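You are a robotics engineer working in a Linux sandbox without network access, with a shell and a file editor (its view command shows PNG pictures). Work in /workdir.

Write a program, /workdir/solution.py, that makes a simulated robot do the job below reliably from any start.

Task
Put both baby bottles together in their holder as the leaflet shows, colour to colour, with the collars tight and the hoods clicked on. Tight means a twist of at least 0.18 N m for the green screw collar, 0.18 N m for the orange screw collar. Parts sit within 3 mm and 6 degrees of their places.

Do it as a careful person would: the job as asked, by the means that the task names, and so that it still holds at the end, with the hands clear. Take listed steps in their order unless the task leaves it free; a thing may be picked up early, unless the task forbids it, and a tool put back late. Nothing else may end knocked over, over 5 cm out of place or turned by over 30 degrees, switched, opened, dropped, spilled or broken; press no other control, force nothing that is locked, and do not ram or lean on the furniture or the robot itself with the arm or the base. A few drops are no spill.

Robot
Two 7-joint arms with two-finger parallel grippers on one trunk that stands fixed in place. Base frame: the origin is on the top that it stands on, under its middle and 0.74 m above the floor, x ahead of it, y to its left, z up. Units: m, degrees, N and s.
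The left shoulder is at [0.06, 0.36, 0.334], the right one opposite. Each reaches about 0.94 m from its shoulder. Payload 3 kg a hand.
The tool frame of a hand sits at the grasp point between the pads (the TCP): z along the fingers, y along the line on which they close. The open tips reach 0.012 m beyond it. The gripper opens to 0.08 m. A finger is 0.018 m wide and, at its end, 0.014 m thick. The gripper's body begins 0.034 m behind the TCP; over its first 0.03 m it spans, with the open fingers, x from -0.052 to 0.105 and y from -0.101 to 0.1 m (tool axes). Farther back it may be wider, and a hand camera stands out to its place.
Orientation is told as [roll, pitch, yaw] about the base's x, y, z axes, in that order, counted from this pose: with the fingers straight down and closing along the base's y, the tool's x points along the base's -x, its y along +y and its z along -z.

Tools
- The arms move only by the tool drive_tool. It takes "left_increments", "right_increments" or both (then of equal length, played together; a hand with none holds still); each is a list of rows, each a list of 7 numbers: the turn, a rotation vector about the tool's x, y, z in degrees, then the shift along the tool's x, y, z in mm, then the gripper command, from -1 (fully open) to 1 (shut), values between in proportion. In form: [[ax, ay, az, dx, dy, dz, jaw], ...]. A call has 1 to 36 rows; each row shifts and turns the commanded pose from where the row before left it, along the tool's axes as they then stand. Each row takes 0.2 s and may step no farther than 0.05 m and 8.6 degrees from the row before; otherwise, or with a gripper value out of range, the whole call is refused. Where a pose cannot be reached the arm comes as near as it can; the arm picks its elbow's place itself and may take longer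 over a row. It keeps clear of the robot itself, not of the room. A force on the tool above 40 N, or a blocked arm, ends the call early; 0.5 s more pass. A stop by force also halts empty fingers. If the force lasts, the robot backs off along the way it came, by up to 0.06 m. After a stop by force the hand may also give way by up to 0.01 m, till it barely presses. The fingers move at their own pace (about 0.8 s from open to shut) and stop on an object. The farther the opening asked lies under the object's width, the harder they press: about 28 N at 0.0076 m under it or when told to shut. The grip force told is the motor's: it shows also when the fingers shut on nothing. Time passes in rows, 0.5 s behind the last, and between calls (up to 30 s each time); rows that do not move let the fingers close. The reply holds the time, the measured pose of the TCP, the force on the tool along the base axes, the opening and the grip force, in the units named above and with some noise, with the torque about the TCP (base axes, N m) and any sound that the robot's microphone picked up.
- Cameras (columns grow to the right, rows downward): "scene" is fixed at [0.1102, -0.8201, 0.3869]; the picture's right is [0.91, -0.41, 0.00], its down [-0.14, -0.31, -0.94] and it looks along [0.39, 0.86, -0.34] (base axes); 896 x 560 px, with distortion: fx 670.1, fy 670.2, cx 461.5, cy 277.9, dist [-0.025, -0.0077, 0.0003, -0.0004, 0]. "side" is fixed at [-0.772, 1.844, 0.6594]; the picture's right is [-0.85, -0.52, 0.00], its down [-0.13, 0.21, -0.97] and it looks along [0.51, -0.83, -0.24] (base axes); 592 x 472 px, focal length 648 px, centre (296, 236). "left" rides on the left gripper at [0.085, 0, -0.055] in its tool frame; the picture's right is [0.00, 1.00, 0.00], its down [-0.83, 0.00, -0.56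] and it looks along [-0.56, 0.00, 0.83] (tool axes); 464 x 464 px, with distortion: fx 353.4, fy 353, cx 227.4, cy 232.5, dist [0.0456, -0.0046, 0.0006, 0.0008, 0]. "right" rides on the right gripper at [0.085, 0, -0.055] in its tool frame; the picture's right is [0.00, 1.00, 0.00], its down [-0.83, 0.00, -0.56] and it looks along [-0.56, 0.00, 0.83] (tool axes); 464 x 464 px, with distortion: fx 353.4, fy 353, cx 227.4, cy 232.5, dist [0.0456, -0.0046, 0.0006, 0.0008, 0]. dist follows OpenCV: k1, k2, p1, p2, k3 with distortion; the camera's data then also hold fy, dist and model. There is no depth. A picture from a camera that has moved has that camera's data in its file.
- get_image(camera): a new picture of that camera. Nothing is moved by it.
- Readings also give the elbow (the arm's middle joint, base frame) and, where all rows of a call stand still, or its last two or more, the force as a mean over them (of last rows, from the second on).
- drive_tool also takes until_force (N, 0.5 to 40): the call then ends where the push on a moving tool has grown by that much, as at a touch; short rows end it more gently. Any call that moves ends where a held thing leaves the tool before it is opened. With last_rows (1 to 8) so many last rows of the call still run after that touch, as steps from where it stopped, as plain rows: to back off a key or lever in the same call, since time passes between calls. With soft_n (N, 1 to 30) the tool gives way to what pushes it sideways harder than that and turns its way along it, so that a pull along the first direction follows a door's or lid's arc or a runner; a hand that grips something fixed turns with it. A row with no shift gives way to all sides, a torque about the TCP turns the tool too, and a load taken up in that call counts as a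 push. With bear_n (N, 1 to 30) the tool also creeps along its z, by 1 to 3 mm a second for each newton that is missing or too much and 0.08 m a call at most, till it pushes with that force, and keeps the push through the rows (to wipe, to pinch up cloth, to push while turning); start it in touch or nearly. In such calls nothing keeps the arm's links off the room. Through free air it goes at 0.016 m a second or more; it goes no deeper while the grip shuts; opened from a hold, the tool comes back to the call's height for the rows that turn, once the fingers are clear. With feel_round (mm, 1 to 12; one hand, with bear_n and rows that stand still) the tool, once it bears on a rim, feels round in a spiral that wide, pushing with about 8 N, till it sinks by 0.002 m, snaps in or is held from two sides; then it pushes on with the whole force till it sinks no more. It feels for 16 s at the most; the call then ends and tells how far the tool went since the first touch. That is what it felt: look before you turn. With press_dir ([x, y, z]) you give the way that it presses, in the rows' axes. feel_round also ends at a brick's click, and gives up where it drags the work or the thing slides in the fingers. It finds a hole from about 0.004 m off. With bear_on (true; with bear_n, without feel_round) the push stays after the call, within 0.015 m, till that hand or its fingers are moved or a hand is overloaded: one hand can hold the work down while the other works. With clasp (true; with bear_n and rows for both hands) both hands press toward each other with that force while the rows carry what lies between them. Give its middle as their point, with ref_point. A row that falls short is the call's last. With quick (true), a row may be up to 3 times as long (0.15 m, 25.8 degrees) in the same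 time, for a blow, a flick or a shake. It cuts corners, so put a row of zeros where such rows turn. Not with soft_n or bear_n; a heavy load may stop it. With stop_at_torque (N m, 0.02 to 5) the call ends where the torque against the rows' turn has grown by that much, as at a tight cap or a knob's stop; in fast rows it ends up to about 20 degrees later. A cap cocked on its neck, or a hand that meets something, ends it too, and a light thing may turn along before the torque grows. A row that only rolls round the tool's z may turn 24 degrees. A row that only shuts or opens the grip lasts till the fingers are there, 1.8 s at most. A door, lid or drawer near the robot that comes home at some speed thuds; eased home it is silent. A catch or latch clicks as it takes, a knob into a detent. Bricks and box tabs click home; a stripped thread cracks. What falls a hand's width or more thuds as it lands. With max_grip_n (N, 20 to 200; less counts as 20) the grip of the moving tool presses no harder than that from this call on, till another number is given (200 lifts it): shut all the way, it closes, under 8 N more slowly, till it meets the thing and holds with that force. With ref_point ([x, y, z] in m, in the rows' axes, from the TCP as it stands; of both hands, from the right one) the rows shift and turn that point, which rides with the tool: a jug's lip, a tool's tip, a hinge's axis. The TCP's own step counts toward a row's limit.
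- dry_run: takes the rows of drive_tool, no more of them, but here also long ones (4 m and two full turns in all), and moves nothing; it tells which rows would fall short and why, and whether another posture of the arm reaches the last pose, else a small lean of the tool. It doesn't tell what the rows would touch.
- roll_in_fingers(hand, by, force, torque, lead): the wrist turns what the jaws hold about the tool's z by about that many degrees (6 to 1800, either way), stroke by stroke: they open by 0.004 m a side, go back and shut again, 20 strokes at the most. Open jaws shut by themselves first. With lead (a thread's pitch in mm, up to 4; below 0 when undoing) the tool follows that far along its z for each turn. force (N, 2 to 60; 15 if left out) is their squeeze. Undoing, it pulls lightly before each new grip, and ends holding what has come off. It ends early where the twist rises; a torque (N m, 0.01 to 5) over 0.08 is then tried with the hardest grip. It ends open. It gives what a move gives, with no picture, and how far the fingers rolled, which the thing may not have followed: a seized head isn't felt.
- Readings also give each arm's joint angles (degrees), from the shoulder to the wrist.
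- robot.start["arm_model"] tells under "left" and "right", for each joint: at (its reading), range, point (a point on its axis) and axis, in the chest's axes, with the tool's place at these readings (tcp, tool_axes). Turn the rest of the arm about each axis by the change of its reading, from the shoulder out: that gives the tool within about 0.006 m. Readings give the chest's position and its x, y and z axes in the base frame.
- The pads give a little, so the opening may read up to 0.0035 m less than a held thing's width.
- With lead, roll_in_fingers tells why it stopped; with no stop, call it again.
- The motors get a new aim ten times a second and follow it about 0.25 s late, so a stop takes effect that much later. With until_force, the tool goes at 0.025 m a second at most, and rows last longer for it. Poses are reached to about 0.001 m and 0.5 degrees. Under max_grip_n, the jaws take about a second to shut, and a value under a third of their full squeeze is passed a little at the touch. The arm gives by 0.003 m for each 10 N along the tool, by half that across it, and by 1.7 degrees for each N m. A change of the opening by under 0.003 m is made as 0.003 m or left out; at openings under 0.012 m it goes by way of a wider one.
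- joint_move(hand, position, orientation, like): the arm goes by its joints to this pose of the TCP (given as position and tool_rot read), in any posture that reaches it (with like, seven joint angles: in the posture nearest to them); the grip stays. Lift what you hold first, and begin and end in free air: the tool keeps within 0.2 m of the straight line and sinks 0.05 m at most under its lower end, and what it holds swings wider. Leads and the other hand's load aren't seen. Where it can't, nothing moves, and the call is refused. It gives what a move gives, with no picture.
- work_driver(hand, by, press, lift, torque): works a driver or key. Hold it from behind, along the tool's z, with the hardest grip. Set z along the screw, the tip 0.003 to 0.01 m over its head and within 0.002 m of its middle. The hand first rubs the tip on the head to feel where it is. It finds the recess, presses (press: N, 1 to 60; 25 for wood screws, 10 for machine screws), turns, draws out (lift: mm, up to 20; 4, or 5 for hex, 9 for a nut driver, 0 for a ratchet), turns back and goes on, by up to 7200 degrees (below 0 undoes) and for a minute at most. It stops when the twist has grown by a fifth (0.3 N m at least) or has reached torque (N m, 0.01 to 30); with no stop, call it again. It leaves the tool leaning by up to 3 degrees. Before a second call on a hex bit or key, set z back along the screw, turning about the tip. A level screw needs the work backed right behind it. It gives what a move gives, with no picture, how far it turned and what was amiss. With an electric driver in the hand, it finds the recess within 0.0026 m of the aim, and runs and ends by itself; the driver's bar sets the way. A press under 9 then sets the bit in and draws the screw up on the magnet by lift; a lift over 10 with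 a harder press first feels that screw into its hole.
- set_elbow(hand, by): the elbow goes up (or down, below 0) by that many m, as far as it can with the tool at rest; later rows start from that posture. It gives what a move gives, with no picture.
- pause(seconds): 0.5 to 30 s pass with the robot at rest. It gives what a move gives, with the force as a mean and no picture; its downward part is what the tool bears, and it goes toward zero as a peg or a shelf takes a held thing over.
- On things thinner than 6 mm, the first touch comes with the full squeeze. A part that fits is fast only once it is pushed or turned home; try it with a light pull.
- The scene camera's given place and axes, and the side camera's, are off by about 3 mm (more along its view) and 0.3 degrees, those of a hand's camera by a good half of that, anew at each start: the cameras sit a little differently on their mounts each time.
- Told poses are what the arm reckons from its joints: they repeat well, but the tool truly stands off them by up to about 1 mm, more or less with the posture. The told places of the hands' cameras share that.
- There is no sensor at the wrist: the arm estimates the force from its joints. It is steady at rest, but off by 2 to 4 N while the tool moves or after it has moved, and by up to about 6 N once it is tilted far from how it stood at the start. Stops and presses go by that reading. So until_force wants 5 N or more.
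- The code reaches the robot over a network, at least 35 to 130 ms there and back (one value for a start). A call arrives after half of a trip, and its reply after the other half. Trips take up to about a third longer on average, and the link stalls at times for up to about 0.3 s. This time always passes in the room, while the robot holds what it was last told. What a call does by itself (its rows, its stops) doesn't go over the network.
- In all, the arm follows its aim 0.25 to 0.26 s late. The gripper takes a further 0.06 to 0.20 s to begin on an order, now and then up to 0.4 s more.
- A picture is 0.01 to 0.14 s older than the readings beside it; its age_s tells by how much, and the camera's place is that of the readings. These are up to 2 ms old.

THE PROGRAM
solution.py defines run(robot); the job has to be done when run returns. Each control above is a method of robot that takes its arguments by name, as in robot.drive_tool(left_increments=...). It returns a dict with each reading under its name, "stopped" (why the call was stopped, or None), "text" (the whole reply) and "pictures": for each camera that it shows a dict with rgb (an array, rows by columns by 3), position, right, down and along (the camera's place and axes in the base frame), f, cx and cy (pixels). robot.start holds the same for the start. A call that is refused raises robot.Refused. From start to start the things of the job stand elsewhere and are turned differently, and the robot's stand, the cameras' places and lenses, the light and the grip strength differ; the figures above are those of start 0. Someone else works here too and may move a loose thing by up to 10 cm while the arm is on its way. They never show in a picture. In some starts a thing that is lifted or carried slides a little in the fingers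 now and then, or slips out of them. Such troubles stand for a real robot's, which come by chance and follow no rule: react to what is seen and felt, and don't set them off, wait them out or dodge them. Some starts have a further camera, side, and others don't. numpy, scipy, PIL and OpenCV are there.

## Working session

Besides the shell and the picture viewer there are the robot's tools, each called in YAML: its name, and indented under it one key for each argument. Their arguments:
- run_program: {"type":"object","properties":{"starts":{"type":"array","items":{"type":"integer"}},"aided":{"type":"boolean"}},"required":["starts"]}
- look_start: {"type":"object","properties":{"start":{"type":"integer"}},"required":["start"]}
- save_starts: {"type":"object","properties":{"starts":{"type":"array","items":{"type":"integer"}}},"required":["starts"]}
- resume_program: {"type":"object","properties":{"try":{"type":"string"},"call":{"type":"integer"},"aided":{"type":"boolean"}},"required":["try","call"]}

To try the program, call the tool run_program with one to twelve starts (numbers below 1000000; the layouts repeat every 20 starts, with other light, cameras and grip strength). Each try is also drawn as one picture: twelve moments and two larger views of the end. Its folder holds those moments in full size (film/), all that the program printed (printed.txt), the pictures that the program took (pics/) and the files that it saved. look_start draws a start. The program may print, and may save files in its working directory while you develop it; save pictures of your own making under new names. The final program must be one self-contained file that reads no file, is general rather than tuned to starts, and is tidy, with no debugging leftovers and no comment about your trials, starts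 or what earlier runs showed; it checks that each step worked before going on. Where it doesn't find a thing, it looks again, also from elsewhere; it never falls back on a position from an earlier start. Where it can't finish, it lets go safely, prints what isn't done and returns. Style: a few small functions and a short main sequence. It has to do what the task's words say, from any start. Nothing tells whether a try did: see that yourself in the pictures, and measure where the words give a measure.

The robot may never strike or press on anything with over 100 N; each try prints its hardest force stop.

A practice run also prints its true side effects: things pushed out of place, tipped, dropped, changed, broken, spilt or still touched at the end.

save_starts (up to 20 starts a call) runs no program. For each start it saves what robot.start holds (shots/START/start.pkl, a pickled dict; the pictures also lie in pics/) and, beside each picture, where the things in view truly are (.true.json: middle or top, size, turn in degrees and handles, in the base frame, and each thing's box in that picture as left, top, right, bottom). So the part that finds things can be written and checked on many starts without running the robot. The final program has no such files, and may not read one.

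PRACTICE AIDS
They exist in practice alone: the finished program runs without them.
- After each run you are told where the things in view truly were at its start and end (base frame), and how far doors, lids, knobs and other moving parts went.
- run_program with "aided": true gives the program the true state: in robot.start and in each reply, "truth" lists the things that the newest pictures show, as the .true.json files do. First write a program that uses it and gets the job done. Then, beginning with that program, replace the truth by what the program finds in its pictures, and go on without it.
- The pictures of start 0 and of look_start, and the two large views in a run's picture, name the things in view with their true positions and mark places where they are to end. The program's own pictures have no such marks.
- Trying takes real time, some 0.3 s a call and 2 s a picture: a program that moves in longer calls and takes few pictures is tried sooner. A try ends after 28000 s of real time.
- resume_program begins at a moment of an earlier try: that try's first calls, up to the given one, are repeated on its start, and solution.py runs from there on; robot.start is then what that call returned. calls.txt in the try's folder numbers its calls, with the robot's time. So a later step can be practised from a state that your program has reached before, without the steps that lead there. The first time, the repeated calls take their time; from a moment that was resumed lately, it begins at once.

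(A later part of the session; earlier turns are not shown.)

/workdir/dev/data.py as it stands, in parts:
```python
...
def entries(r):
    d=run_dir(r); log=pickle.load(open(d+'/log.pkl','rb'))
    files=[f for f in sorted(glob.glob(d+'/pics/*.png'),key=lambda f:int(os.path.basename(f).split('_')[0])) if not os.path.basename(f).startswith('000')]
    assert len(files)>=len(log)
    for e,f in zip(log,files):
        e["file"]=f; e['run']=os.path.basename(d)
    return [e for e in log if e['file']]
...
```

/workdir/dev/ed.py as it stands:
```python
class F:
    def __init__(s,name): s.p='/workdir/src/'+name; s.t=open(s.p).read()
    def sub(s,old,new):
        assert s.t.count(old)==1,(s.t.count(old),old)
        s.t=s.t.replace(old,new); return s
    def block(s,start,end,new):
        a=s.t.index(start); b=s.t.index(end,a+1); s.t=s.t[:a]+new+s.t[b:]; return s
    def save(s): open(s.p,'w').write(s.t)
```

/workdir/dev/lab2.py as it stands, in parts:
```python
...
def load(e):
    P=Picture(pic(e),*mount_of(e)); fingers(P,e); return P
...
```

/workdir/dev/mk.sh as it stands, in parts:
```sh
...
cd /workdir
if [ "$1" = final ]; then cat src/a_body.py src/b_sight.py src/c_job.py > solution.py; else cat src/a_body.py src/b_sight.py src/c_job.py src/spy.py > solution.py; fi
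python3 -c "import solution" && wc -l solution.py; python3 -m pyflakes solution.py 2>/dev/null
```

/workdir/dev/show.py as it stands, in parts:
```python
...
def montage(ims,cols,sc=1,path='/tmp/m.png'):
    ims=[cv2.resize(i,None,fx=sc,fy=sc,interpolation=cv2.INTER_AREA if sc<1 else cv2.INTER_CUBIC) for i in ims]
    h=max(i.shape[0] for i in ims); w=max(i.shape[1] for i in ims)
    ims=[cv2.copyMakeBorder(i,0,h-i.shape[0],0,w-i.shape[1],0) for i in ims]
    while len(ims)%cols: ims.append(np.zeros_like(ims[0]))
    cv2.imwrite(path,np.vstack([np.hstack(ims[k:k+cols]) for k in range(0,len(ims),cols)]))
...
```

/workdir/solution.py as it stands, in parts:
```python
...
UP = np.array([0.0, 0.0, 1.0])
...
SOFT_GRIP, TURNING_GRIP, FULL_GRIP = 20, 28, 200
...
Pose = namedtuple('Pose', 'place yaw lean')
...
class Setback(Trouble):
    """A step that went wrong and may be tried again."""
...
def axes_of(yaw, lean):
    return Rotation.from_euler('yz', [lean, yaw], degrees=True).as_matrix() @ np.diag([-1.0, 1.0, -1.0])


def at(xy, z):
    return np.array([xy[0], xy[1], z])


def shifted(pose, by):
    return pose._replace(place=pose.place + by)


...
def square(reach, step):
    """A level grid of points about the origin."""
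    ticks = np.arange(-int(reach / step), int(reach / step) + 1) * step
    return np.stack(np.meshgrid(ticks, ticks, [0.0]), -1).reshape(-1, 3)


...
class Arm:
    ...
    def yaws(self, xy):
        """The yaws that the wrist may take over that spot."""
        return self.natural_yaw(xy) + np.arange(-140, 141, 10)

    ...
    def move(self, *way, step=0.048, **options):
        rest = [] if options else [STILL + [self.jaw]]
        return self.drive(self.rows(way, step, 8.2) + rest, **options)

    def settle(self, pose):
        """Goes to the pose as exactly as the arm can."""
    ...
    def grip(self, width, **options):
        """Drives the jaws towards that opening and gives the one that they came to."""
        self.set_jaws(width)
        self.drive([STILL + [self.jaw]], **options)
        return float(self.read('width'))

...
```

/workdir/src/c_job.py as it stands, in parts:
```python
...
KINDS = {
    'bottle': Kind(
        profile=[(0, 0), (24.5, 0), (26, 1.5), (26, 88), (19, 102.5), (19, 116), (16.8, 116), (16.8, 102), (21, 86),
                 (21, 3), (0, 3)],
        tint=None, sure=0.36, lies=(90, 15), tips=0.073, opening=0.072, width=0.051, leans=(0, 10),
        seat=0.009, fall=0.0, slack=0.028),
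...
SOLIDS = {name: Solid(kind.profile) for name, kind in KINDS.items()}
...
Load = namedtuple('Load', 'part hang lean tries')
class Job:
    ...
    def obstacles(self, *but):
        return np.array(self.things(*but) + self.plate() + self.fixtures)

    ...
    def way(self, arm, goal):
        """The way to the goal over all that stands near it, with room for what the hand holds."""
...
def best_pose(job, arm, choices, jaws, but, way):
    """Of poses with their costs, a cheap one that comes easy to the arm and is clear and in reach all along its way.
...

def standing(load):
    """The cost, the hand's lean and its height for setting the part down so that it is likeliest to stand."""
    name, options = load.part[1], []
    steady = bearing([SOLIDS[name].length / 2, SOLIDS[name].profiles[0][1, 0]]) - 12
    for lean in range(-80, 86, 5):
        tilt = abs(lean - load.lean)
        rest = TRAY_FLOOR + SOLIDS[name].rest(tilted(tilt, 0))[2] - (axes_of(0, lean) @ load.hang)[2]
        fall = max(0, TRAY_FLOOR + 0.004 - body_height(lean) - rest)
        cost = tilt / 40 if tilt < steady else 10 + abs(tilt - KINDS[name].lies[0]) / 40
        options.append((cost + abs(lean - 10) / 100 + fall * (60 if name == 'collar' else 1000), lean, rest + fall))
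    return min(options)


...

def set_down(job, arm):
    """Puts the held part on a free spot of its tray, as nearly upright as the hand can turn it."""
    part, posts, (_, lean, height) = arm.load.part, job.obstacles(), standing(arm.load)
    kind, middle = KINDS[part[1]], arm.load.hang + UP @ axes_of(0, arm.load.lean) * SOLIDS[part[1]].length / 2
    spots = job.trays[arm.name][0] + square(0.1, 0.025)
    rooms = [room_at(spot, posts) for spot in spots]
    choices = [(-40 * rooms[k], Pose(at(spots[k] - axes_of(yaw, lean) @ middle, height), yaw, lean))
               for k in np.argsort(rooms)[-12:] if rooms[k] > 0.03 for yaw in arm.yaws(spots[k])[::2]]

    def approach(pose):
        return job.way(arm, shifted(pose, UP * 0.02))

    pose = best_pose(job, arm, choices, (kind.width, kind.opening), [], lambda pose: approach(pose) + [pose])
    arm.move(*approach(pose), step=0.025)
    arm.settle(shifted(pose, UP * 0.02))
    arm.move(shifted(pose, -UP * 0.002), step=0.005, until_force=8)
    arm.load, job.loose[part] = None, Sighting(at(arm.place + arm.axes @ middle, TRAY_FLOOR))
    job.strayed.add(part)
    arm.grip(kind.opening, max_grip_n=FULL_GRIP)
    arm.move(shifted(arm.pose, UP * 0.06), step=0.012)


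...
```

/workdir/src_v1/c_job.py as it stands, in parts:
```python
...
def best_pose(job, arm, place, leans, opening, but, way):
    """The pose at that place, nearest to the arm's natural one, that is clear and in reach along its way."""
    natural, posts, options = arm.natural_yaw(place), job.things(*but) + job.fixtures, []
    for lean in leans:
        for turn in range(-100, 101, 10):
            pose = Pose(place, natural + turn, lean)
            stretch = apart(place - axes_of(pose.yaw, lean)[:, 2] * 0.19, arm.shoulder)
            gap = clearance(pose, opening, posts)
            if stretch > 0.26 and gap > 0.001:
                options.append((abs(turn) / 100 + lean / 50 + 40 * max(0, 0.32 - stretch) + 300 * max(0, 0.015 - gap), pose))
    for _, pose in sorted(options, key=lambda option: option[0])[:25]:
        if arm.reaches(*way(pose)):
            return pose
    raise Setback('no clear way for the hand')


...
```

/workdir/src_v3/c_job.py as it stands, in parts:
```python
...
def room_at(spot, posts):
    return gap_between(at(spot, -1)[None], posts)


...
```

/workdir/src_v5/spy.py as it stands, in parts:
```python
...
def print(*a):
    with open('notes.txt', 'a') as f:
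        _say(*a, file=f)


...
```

run_program:
  starts: [41,54]
  aided: true

```text
start 41: the program ran to its end; ended at 766 s after 1189 calls; force stops 0; side effects: baby collar orange is still touched; picture: runs/036_start41/film.png
truly, at the start (base frame, m): twin bottle holder middle [0.31, 0.009, 0.019], turned 95.0 degrees; green baby bottle middle [0.414, 0.449, 0.062], turned -89.0 degrees; blue vent tube middle [0.416, 0.364, 0.056], turned -89.0 degrees; white vent ring middle [0.418, 0.279, 0.015], turned -89.0 degrees; baby bottle teat middle [0.303, 0.276, 0.023], turned -89.0 degrees; orange baby bottle middle [0.425, -0.421, 0.062], turned -89.0 degrees; blue vent tube middle [0.424, -0.336, 0.056], turned -89.0 degrees; white vent ring middle [0.422, -0.251, 0.015], turned -89.0 degrees; baby bottle teat middle [0.307, -0.253, 0.023], turned -89.0 degrees; green screw collar middle [0.301, 0.361, 0.017], turned -89.0 degrees; green teat hood middle [0.299, 0.446, 0.029], turned -89.0 degrees; orange screw collar middle [0.309, -0.338, 0.017], turned -89.0 degrees; orange teat hood middle [0.31, -0.423, 0.029], turned -89.0 degrees; teal t-shirt middle [0.613, -0.411, 0.032], its own corners (two of the hem, then the upper outer ends) [[0.534, -0.415, 0.001], [0.606, -0.407, 0.001], [0.662, -0.509, 0.001], [0.558, -0.334, 0.001]], the middle of its top edge [0.697, -0.433, 0.005], 21% lying open; baby bottle leaflet middle [0.625, 0.0, 0.133], turned -90.0 degrees; second bottle tray middle [0.364, -0.337, 0.022], turned -89.0 degrees
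truly, at the end (base frame, m): twin bottle holder middle [0.309, 0.009, 0.019], turned 96.0 degrees; green baby bottle middle [0.315, -0.046, 0.067], turned 180.0 degrees; blue vent tube middle [0.315, -0.045, 0.089], turned -148.0 degrees; white vent ring middle [0.315, -0.045, 0.13], turned -102.0 degrees; baby bottle teat middle [0.315, -0.046, 0.151], turned -92.0 degrees; orange baby bottle middle [0.303, 0.063, 0.067], turned 6.0 degrees; blue vent tube middle [0.303, 0.062, 0.089], turned -34.0 degrees; white vent ring middle [0.303, 0.061, 0.13], turned -74.0 degrees; baby bottle teat middle [0.303, 0.062, 0.151], turned -108.0 degrees; green screw collar middle [0.315, -0.046, 0.132], turned -107.0 degrees; green teat hood middle [0.299, 0.446, 0.029], turned -89.0 degrees; orange screw collar middle [0.358, -0.481, 0.299], turned -59.0 degrees; orange teat hood middle [0.31, -0.423, 0.029], turned -89.0 degrees; first bottle tray middle [0.356, 0.363, 0.022], turned -89.0 degrees; second bottle tray middle [0.364, -0.337, 0.022], turned -89.0 degrees; teal t-shirt middle [0.613, -0.411, 0.032], its own corners (two of the hem, then the upper outer ends) [[0.534, -0.415, 0.001], [0.606, -0.407, 0.001], [0.662, -0.509, 0.001], [0.558, -0.334, 0.001]], the middle of its top edge [0.697, -0.433, 0.005], 21% lying open
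Stopped: no clear way for the hand. Not done: put on the orange collar; tighten the green collar; ti

start 54: the program ran to its end; ended at 1033 s after 643 calls; force stops 0; side effects: none; picture: runs/036_start54/film.png
truly, at the start (base frame, m): twin bottle holder middle [0.372, 0.017, 0.019], turned -83.0 degrees; green baby bottle middle [0.357, 0.472, 0.062], turned -87.0 degrees; blue vent tube middle [0.362, 0.387, 0.056], turned -87.0 degrees; white vent ring middle [0.366, 0.302, 0.015], turned -87.0 degrees; baby bottle teat middle [0.252, 0.296, 0.023], turned -87.0 degrees; orange baby bottle middle [0.367, -0.367, 0.062], turned -89.0 degrees; blue vent tube middle [0.365, -0.282, 0.056], turned -89.0 degrees; white vent ring middle [0.363, -0.197, 0.015], turned -89.0 degrees; baby bottle teat middle [0.248, -0.2, 0.023], turned -89.0 degrees; green screw collar middle [0.247, 0.381, 0.017], turned -87.0 degrees; green teat hood middle [0.242, 0.466, 0.029], turned -87.0 degrees; orange screw collar middle [0.25, -0.285, 0.017], turned -89.0 degrees; orange teat hood middle [0.252, -0.37, 0.029], turned -89.0 degrees; teal t-shirt middle [0.563, -0.36, 0.032], its own corners (two of the hem, then the upper outer ends) [[0.484, -0.365, 0.001], [0.556, -0.357, 0.001], [0.612, -0.459, 0.001], [0.508, -0.284, 0.001]], the middle of its top edge [0.647, -0.383, 0.005], 21% lying open; baby bottle leaflet middle [0.577, 0.006, 0.133], turned -89.0 degrees; first bottle tray middle [0.302, 0.384, 0.022], turned -87.0 degrees
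truly, at the end (base frame, m): twin bottle holder middle [0.372, 0.018, 0.019], turned -83.0 degrees; green baby bottle middle [0.366, 0.073, 0.067], turned -93.0 degrees; blue vent tube middle [0.365, 0.072, 0.089], turned -136.0 degrees; white vent ring middle [0.365, 0.072, 0.13], turned 125.0 degrees; baby bottle teat middle [0.365, 0.073, 0.151], turned -11.0 degrees; orange baby bottle middle [0.38, -0.038, 0.067], turned -14.0 degrees; blue vent tube middle [0.38, -0.038, 0.089], turned -51.0 degrees; white vent ring middle [0.38, -0.038, 0.13], turned -75.0 degrees; baby bottle teat middle [0.38, -0.037, 0.151], turned -102.0 degrees; green screw collar middle [0.366, 0.073, 0.125], turned 126.0 degrees; green teat hood middle [0.366, 0.073, 0.152], turned 171.0 degrees; orange screw collar middle [0.38, -0.038, 0.125], turned -18.0 degrees; orange teat hood middle [0.38, -0.038, 0.152], turned -151.0 degrees; first bottle tray middle [0.302, 0.384, 0.022], turned -87.0 degrees; teal t-shirt middle [0.563, -0.36, 0.032], its own corners (two of the hem, then the upper outer ends) [[0.484, -0.365, 0.001], [0.556, -0.357, 0.001], [0.612, -0.459, 0.001], [0.508, -0.284, 0.001]], the middle of its top edge [0.647, -0.383, 0.005], 21% lying open; second bottle tray middle [0.304, -0.283, 0.022], turned -88.0 degrees
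```

```bash
cd /workdir && dev/drops.sh 036 900; grep -n "collar" runs/036_start41/notes.txt | tail -50 | cut -c1-200
```

```text
S41 
  69 DROP o-bottle: slip found(89/90 0.50) got(10>100) down(10) moved got(-15>74) down(65) moved got(0>0) OK 
  287 o-teat: moved got(30>30) OK 
  338 o-collar: moved got(30>30) 
  352 DROP o-collar: slip found(168/160 0.62) moved got(30>-130) NOWAY@435 NOWAY@482 NOWAY@529 NOWAY@576 NOWAY@623 NOWAY@670 NOWAY@717 NOWAY@764 NOWAY@811 NOWAY@858 NOWAY@905 NOWAY@952 NOWAY@999 NOWAY@1046 NOWAY@1093 NOWAY@1140 
  1187 None-None: NOWAY@1187 
  Stopped: no clear way for the hand. Not done: put on the orange collar; tighten  
  END [('green', 'collar', 0, 7.5, 0), ('green', 'hood', 492, -122.8, 0)]
S54 
  46 DROP g-bottle: slip found(87/96 0.56) moved found(96/96 0.55) NOWAY@67 got(-15>80) down(80) moved got(0>0) OK 
  166 DROP o-tube: slip found(0/0 0.60) got(0>0) OK found(26/33 0.68) 
  209 g-ring: moved moved got(30>-2) down(0) got(0>1) slip found(0/180 0.82) moved got(10>10) OK 
  298 DROP o-ring: slip found(31/0 0.79) moved got(0>0) OK 
  342 g-teat: moved got(30>30) OK 
  419 DROP o-collar: slip found(0/0 0.69) got(45>45) OK 
  END [('green', 'ring', 1, 0.3, 180)]
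18:98   moved ('orange', 'collar') [0.309, -0.338, 0.017] -> [0.31, -0.347, 0.017] tilt 0 hand at 0.067
69:321 t536 fetched ('green', 'collar') w 0.0508 hang [-10.    0.   18.3] yaw -40 lean 30 upright at 30 3
70:325 t542  load ('green', 'collar') slid [ 0.4 -0.2  0.6] tilt 1.7 score 0.57 err [0.2 0.2 0.3]
72:334 t554 seated ('green', 'collar') dz 1.3 tilt 1.1 off 0.5 score 0.62 tint 1.00 err [0.2 0.7 1.3] true tilt 0
73:338 t561 !! Setback in follow ('fetch', ('orange', 'collar')) the part was not where it had been
74:349 t573 fetched ('orange', 'collar') w 0.0505 hang [-10.2  -0.   17.5] yaw 53 lean 30 upright at 30 3
75:352 t579 FORCED DROP ('orange', 'collar') [0.3229 0.1148 0.2203]
76:353 t580 !! Setback in carry ('carry', ('orange', 'collar')) the part slipped out
77:354   moved ('orange', 'collar') [0.362, 0.192, 0.022] -> [0.364, 0.19, 0.019] tilt 160 hand at 0.216
78:359 t587 !! NOT seated ('orange', 'collar') dz -2.7 tilt 0.8 off 1.8 score 0.32 tint 0.86 err [ -56.5 -135.1  110.3] true tilt 160
79:360 t587 on stack ('orange', 'collar') None
80:363 t593 found again ('orange', 'collar') [0.3646 0.1869 0.0217] tilt 168 to 40 score 0.62 err [ 0.6 -3.1  2.7] true tilt 160
81:363 t593 !! Setback in put_on ('put_on', ('orange', 'collar')) the part does not sit right
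82:375 t624 !! Setback in follow ('fetch', ('orange', 'collar')) the part was not where it had been
86:389 t655 fetched ('orange', 'collar') w 0.0508 hang [10.9  0.  -6.3] yaw 91 lean 30 upright at -130 0
87:435 t655 !! Setback in set_down ('put_on', ('orange', 'collar')) no clear way for the hand
88:482 t662 !! Setback in set_down ('put_on', ('orange', 'collar')) no clear way for the hand
89:529 t668 !! Setback in set_down ('put_on', ('orange', 'collar')) no clear way for the hand
90:576 t674 !! Setback in set_down ('put_on', ('orange', 'collar')) no clear way for the hand
91:623 t680 !! Setback in set_down ('put_on', ('orange', 'collar')) no clear way for the hand
92:670 t687 !! Setback in set_down ('put_on', ('orange', 'collar')) no clear way for the hand
93:717 t693 !! Setback in set_down ('put_on', ('orange', 'collar')) no clear way for the hand
94:764 t699 !! Setback in set_down ('put_on', ('orange', 'collar')) no clear way for the hand
95:811 t706 !! Setback in set_down ('put_on', ('orange', 'collar')) no clear way for the hand
96:858 t712 !! Setback in set_down ('put_on', ('orange', 'collar')) no clear way for the hand
97:905 t718 !! Setback in set_down ('put_on', ('orange', 'collar')) no clear way for the hand
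98:952 t724 !! Setback in set_down ('put_on', ('orange', 'collar')) no clear way for the hand
99:999 t731 !! Setback in set_down ('put_on', ('orange', 'collar')) no clear way for the hand
100:1046 t737 !! Setback in set_down ('put_on', ('orange', 'collar')) no clear way for the hand
101:1093 t743 !! Setback in set_down ('put_on', ('orange', 'collar')) no clear way for the hand
102:1140 t750 !! Setback in set_down ('put_on', ('orange', 'collar')) no clear way for the hand
104:1188   SLID ('orange', 'collar') [-0.2  0.3 -0.7] tilt 150 z 0.3002
105:Stopped: no clear way for the hand. Not done: put on the orange collar; tighten the green collar; tighten the orange collar; put on the green hood; put on the orange hood; click the green hood; cl
106:END green [('bottle', 0, 0.0, 0), ('tube', 1, 0.0, 0), ('ring', 1, 0.3, 0), ('teat', 0, 0.0, 0), ('collar', 0, 7.5, 0), ('hood', 492, -122.8, 0)]
107:END orange [('bottle', 1, 0.0, 0), ('tube', 2, 0.0, 0), ('ring', 3, 0.3, 0), ('teat', 2, 0.0, 0), ('collar', 547, 174.5, 150), ('hood', 487, -122.8, 0)]
```

```bash
cd /workdir && grep -n "ring" runs/036_start54/notes.txt | cut -c1-170; ls runs/036_start54/pics | grep png | tr '\n' ' '
```

```text
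5:47   moved ('green', 'ring') [0.366, 0.302, 0.015] -> [0.37, 0.295, 0.016] tilt 33 hand at 0.214
56:209 t383 found again ('green', 'ring') [0.3704 0.2946 0.0124] tilt 26 to -77 score 0.68 err [ 0.4 -0.4 -3.6] true tilt 33
57:209 t383 !! Setback in follow ('fetch', ('green', 'ring')) the part was not where it had been
58:214 t393 !! Setback in follow ('fetch', ('green', 'ring')) the part was not where it had been
62:225 t408 fetched ('green', 'ring') w 0.0372 hang [ 1.  -0.   9.5] yaw -65 lean 30 upright at -2 0
63:227   SLID ('green', 'ring') [-0.2 -0.2 -0.5] tilt 3 z 0.033
65:231   moved ('green', 'ring') [0.377, 0.459, 0.01] -> [0.376, 0.459, 0.006] tilt 0 hand at 0.007
66:232 t419 set down ('green', 'ring') [0.3779 0.4589 0.0769] lean 0
67:232 t419 !! Setback in put_on ('put_on', ('green', 'ring')) the part has to be taken anew
71:243 t432 fetched ('green', 'ring') w 0.0362 hang [ 0.2  0.  13.4] yaw 27 lean 0 upright at 1 3
73:245 t434 !! Setback in carry ('carry', ('green', 'ring')) the part slipped out
74:246   moved ('green', 'ring') [0.416, 0.391, 0.012] -> [0.413, 0.388, 0.006] tilt 180 hand at 0.173
75:251 t442 !! NOT seated ('green', 'ring') dz -6.3 tilt 2.7 off 0.9 score 0.50 tint 0.03 err [ -47.4 -316.   118.3] true tilt 180
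76:252 t442 on stack ('green', 'ring') None
77:255 t446 found again ('green', 'ring') [0.4136 0.3874 0.0062] tilt 0 to 0 score 0.82 err [ 0.6 -0.6  0.3] true tilt 180
78:255 t446 !! Setback in put_on ('put_on', ('green', 'ring')) the part does not sit right
81:264 t459 !! Setback in follow ('fetch', ('green', 'ring')) the part was not where it had been
85:275 t472 fetched ('green', 'ring') w 0.0367 hang [-2.2 -0.  13.6] yaw 4 lean 10 upright at 10 3
86:279 t478  load ('green', 'ring') slid [-0.1 -0.2  0. ] tilt 0.4 score 0.55 err [-0.8 -1.4  0.6]
88:286 t485 seated ('green', 'ring') dz 0.3 tilt 1.2 off 1.1 score 0.67 tint 0.94 err [-1.3 -1.2  0.9] true tilt 180
89:296 t498 fetched ('orange', 'ring') w 0.037 hang [ 1.3 -0.   9. ] yaw 38 lean 0 upright at 0 3
90:298 t500 FORCED DROP ('orange', 'ring') [ 0.3622 -0.1954  0.1779]
92:299 t502 !! Setback in carry ('carry', ('orange', 'ring')) the part slipped out
93:305 t508 !! NOT seated ('orange', 'ring') dz -4.4 tilt 0.6 off 1.4 score 0.52 tint 0.36 err [ 16.2 161.5 111.1] true tilt 0
94:306 t508 on stack ('orange', 'ring') None
95:309 t513 found again ('orange', 'ring') [ 0.362  -0.1963  0.0157] tilt 31 to 98 score 0.79 err [0.  0.7 0.7] true tilt 0
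96:309 t513 !! Setback in put_on ('put_on', ('orange', 'ring')) the part does not sit right
97:314 t524 !! Setback in follow ('fetch', ('orange', 'ring')) the part was not where it had been
101:325 t539 fetched ('orange', 'ring') w 0.0368 hang [ 0.3 -0.   9.5] yaw 39 lean 0 upright at 0 3
102:328 t543  load ('orange', 'ring') slid [-1.1  0.9  0.6] tilt 0.4 score 0.55 err [-0.6  0.7  1.6]
104:337 t552 seated ('orange', 'ring') dz 1.0 tilt 0.8 off 0.7 score 0.72 tint 0.94 err [-1.2  1.4  1.5] true tilt 0
192:END green [('bottle', 1, 0.0, 0), ('tube', 1, 0.0, 0), ('ring', 1, 0.3, 180), ('teat', 1, 0.0, 0), ('collar', 1, 0.5, 0), ('hood', 1, 0.2, 0)]
193:END orange [('bottle', 2, 0.0, 0), ('tube', 2, 0.0, 0), ('ring', 2, 0.3, 0), ('teat', 1, 0.0, 0), ('collar', 2, 0.5, 0), ('hood', 2, 0.2, 0)]
000_left.png 000_right.png 000_scene.png 000_side.png 006_left.png 010_left.png 014_left.png 017_left.png 021_left.png 026_right.png 030_right.png 034_right.png 037_right.png 043_right.png 048_left.png 050_left.png 053_left.png 064_left.png 067_left.png 068_left.png 072_left.png 079_left.png 085_left.png 091_left.png 094_left.png 096_left.png 112_left.png 118_left.png 121_left.png 123_left.png 130_left.png 138_left.png 142_right.png 144_right.png 146_right.png 152_right.png 160_right.png 164_left.png 166_left.png 169_left.png 174_left.png 184_left.png 189_right.png 192_right.png 194_right.png 202_right.png 204_right.png 205_right.png 209_right.png 215_right.png 218_right.png 220_right.png 225_right.png 237_right.png 241_left.png 244_left.png 250_left.png 255_left.png 257_left.png 259_left.png 274_left.png 276_left.png 278_left.png 287_left.png 289_left.png 290_left.png 293_left.png 298_left.png 300_left.png 302_left.png 308_left.png 310_left.png 312_left.png 318_left.png 325_left.png 330_right.png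 332_right.png 334_right.png 343_right.png 345_right.png 346_right.png 349_right.png 355_right.png 360_right.png 362_right.png 364_right.png 369_right.png 379_right.png 384_left.png 389_left.png 391_left.png 393_left.png 399_left.png 406_left.png 411_right.png 413_right.png 415_right.png 420_right.png 428_right.png 432_left.png 434_left.png 436_left.png 442_left.png 453_left.png 457_right.png 459_right.png 461_right.png 469_right.png 471_right.png 472_right.png 475_right.png 481_right.png 483_right.png 485_right.png 490_right.png 501_right.png 506_left.png 512_right.png 558_left.png 562_right.png 568_left.png 617_right.png 621_left.png 623_left.png 625_left.png 632_left.png 644_left.png 648_right.png 650_right.png 652_right.png 658_right.png 670_right.png 674_left.png 683_left.png 687_right.png 694_right.png 696_scene.png 
```

```bash
cd /workdir && cat dev/t2.py | head -40; python3 - <<'E'
import pickle
L=pickle.load(open('runs/036_start54/log.pkl','rb'))
print([(e['call'],e['camera'][0],e['label'][0] if e['label'] else None) for e in L if 230<e['call']<290])
E
```

```text
from lab2 import *
import sys
run=sys.argv[1]; calls=list(map(int,sys.argv[2].split(','))); sc=float(sys.argv[3]) if len(sys.argv)>3 else 0.7
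ims=[]
es=entries(run)
for k,e in enumerate(es):
    if e['call'] not in calls: continue
    P=load(e); part=e['label'][1]; s=es[min(k+1,len(es)-1)]['loose'].get(part) or e['loose'].get(part)
    im=draw(P,SOLIDS[part[1]],Sighting(*s)) if s else np.clip(P.rgb,0,255).astype(np.uint8)[:,:,::-1].copy()
    p,A=tool(e); print(e['call'],e['label'],p.round(4),e['arm'][e['camera']+'_tool_rot'])
    cv2.putText(im,str(e['call']),(3,20),0,0.7,(0,0,255),2); ims.append(im)
montage(ims,min(4,len(ims)),sc)
[(237, 'l', 'fetch'), (239, 'l', 'fetch'), (241, 'l', 'fetch'), (249, 'l', 'see_seated'), (251, 'l', 'see_seated'), (252, 'l', 'put_on'), (255, 'l', 'find_part'), (260, 'l', 'fetch'), (262, 'l', 'fetch'), (264, 'l', 'fetch'), (269, 'l', 'fetch'), (271, 'l', 'fetch'), (273, 'l', 'fetch'), (279, 'l', 'carry'), (286, 'l', 'see_seated')]
```

```bash
cd /workdir && cat > /tmp/v.py <<'E'
import sys; sys.path.insert(0,'dev')
from lab2 import *
ims=[]
for e in entries('036_start54'):
    if e['call'] in (239,241,271,273):
        P=load(e); ims.append(np.clip(P.rgb,0,255).astype(np.uint8)[:,:,::-1].copy())
montage(ims,4,0.9)
E
python3 /tmp/v.py || (grep -n "def entries" -A12 dev/lab2.py)
```

```text
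(no output)
```

View /tmp/m.png

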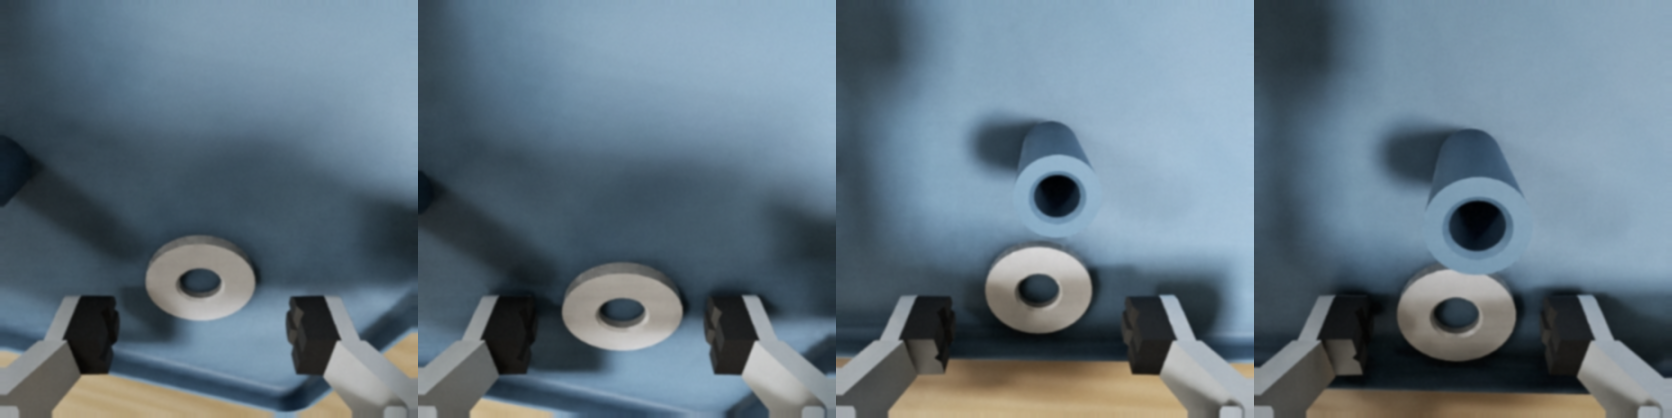

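```bash
cd /workdir && python3 - <<'E'
import sys; sys.path.insert(0,'dev')
from ed import F
f=F('c_job.py')
f.sub('''def standing(load):
    """The cost, the hand's lean and its height for setting the part down so that it is likeliest to stand."""''',
'''def standing(load, leans=range(-80, 86, 5)):
    """The cost, the hand's lean and its height for setting the part down so that it is likeliest to stand."""''')
f.sub("    for lean in range(-80, 86, 5):\n","    for lean in leans:\n")
f.block('def set_down(job, arm):','    arm.settle(shifted(pose, UP * 0.02))','''def plan_set_down(job, arm, middle):
    """A pose with the held part's middle over a free spot of its tray; less leaning if no other is in reach."""
    kind, posts = KINDS[arm.load.part[1]], job.obstacles()
    spots = job.trays[arm.name][0] + square(0.1, 0.025)
    rooms = [room_at(spot, posts) for spot in spots]
    for leans in (range(-80, 86, 5), range(-55, 61, 5), range(-25, 46, 5)):
        _, lean, height = standing(arm.load, leans)
        choices = [(-40 * rooms[k], Pose(at(spots[k] - axes_of(yaw, lean) @ middle, height), yaw, lean))
                   for k in np.argsort(rooms)[-12:] if rooms[k] > 0.03 for yaw in arm.yaws(spots[k])[::2]]
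        with suppress(Setback):
            return best_pose(job, arm, choices, (kind.width, kind.opening), [],
                             lambda pose: job.way(arm, shifted(pose, UP * 0.02)) + [pose])
    raise Setback('no place to set the part down')


def set_down(job, arm):
    """Puts the held part on its tray, as nearly upright as the hand can turn it."""
    part = arm.load.part
    middle = arm.load.hang + UP @ axes_of(0, arm.load.lean) * SOLIDS[part[1]].length / 2
    pose = plan_set_down(job, arm, middle)
    arm.move(*job.way(arm, shifted(pose, UP * 0.02)), step=0.025)
''')
f.sub("    arm.grip(kind.opening, max_grip_n=FULL_GRIP)\n    arm.move(shifted(arm.pose, UP * 0.06)","    arm.grip(KINDS[part[1]].opening, max_grip_n=FULL_GRIP)\n    arm.move(shifted(arm.pose, UP * 0.06)")
f.save()
E
grep -n "def plan_set_down" -A32 src/c_job.py; dev/mk.sh; python3 dev/lint.py | grep -v "unused local"; cat > /tmp/s.py <<'E'
import sys; sys.path.insert(0,'/workdir')
from solution import *
for name,hang,lean in (('collar',[10.9,0,-6.3],-130),('bottle',[70,0,0],100),('bottle',[-70,0,0],-100),('teat',[10,0,0],89),('hood',[-10,0,-20],156),('tube',[80,0,0],100)):
    L=Load(('green',name),np.array(hang)/1000,lean,0)
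    print(name,lean,[np.round(standing(L,r),3).tolist() for r in (range(-80, 86, 5), range(-55, 61, 5), range(-25, 46, 5))])
E
python3 /tmp/s.py; cat notes.txt | tail -6; rm -f notes.txt
```

```text
450:def plan_set_down(job, arm, middle):
451-    """A pose with the held part's middle over a free spot of its tray; less leaning if no other is in reach."""
452-    kind, posts = KINDS[arm.load.part[1]], job.obstacles()
453-    spots = job.trays[arm.name][0] + square(0.1, 0.025)
454-    rooms = [room_at(spot, posts) for spot in spots]
455-    for leans in (range(-80, 86, 5), range(-55, 61, 5), range(-25, 46, 5)):
456-        _, lean, height = standing(arm.load, leans)
457-        choices = [(-40 * rooms[k], Pose(at(spots[k] - axes_of(yaw, lean) @ middle, height), yaw, lean))
458-                   for k in np.argsort(rooms)[-12:] if rooms[k] > 0.03 for yaw in arm.yaws(spots[k])[::2]]
459-        with suppress(Setback):
460-            return best_pose(job, arm, choices, (kind.width, kind.opening), [],
461-                             lambda pose: job.way(arm, shifted(pose, UP * 0.02)) + [pose])
462-    raise Setback('no place to set the part down')
463-
464-
465-def set_down(job, arm):
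466-    """Puts the held part on its tray, as nearly upright as the hand can turn it."""
467-    part = arm.load.part
468-    middle = arm.load.hang + UP @ axes_of(0, arm.load.lean) * SOLIDS[part[1]].length / 2
469-    pose = plan_set_down(job, arm, middle)
470-    arm.move(*job.way(arm, shifted(pose, UP * 0.02)), step=0.025)
471-    arm.settle(shifted(pose, UP * 0.02))
472-    arm.move(shifted(pose, -UP * 0.002), step=0.005, until_force=8)
473-    arm.load, job.loose[part] = None, Sighting(at(arm.place + arm.axes @ middle, TRAY_FLOOR))
474-    job.strayed.add(part)
475-    arm.grip(KINDS[part[1]].opening, max_grip_n=FULL_GRIP)
476-    arm.move(shifted(arm.pose, UP * 0.06), step=0.012)
477-
478-
479-# ---------------------------------------------------------------- putting a part on
480-
481-def see_load(arm, picture):
482-    """From the grasp point to the held part's foot, which may have slid down; the part is then masked."""
1540 solution.py
UNDEFINED self in top
UNDEFINED colour in top
unused globals set()
longest [(47, 'track'), (27, 'tighten'), (26, '_wrap'), (24, 'calibrate'), (23, 'fetch')] maxlen 452
collar -130 [[6.584, -80.0, 0.107], [10.45, 45.0, 0.019], [10.45, 45.0, 0.019]]
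bottle 100 [[10.0, 10.0, 0.018], [10.0, 10.0, 0.018], [10.0, 10.0, 0.018]]
bottle -100 [[10.2, -10.0, 0.018], [10.2, -10.0, 0.018], [10.2, -10.0, 0.018]]
teat 89 [[10.375, -25.0, 0.027], [10.375, -25.0, 0.027], [10.375, -25.0, 0.027]]
hood 156 [[10.475, 55.0, 0.032], [10.475, 55.0, 0.032], [10.575, 45.0, 0.033]]
tube 100 [[10.175, 15.0, -0.005], [10.175, 15.0, -0.005], [10.175, 15.0, -0.005]]
```

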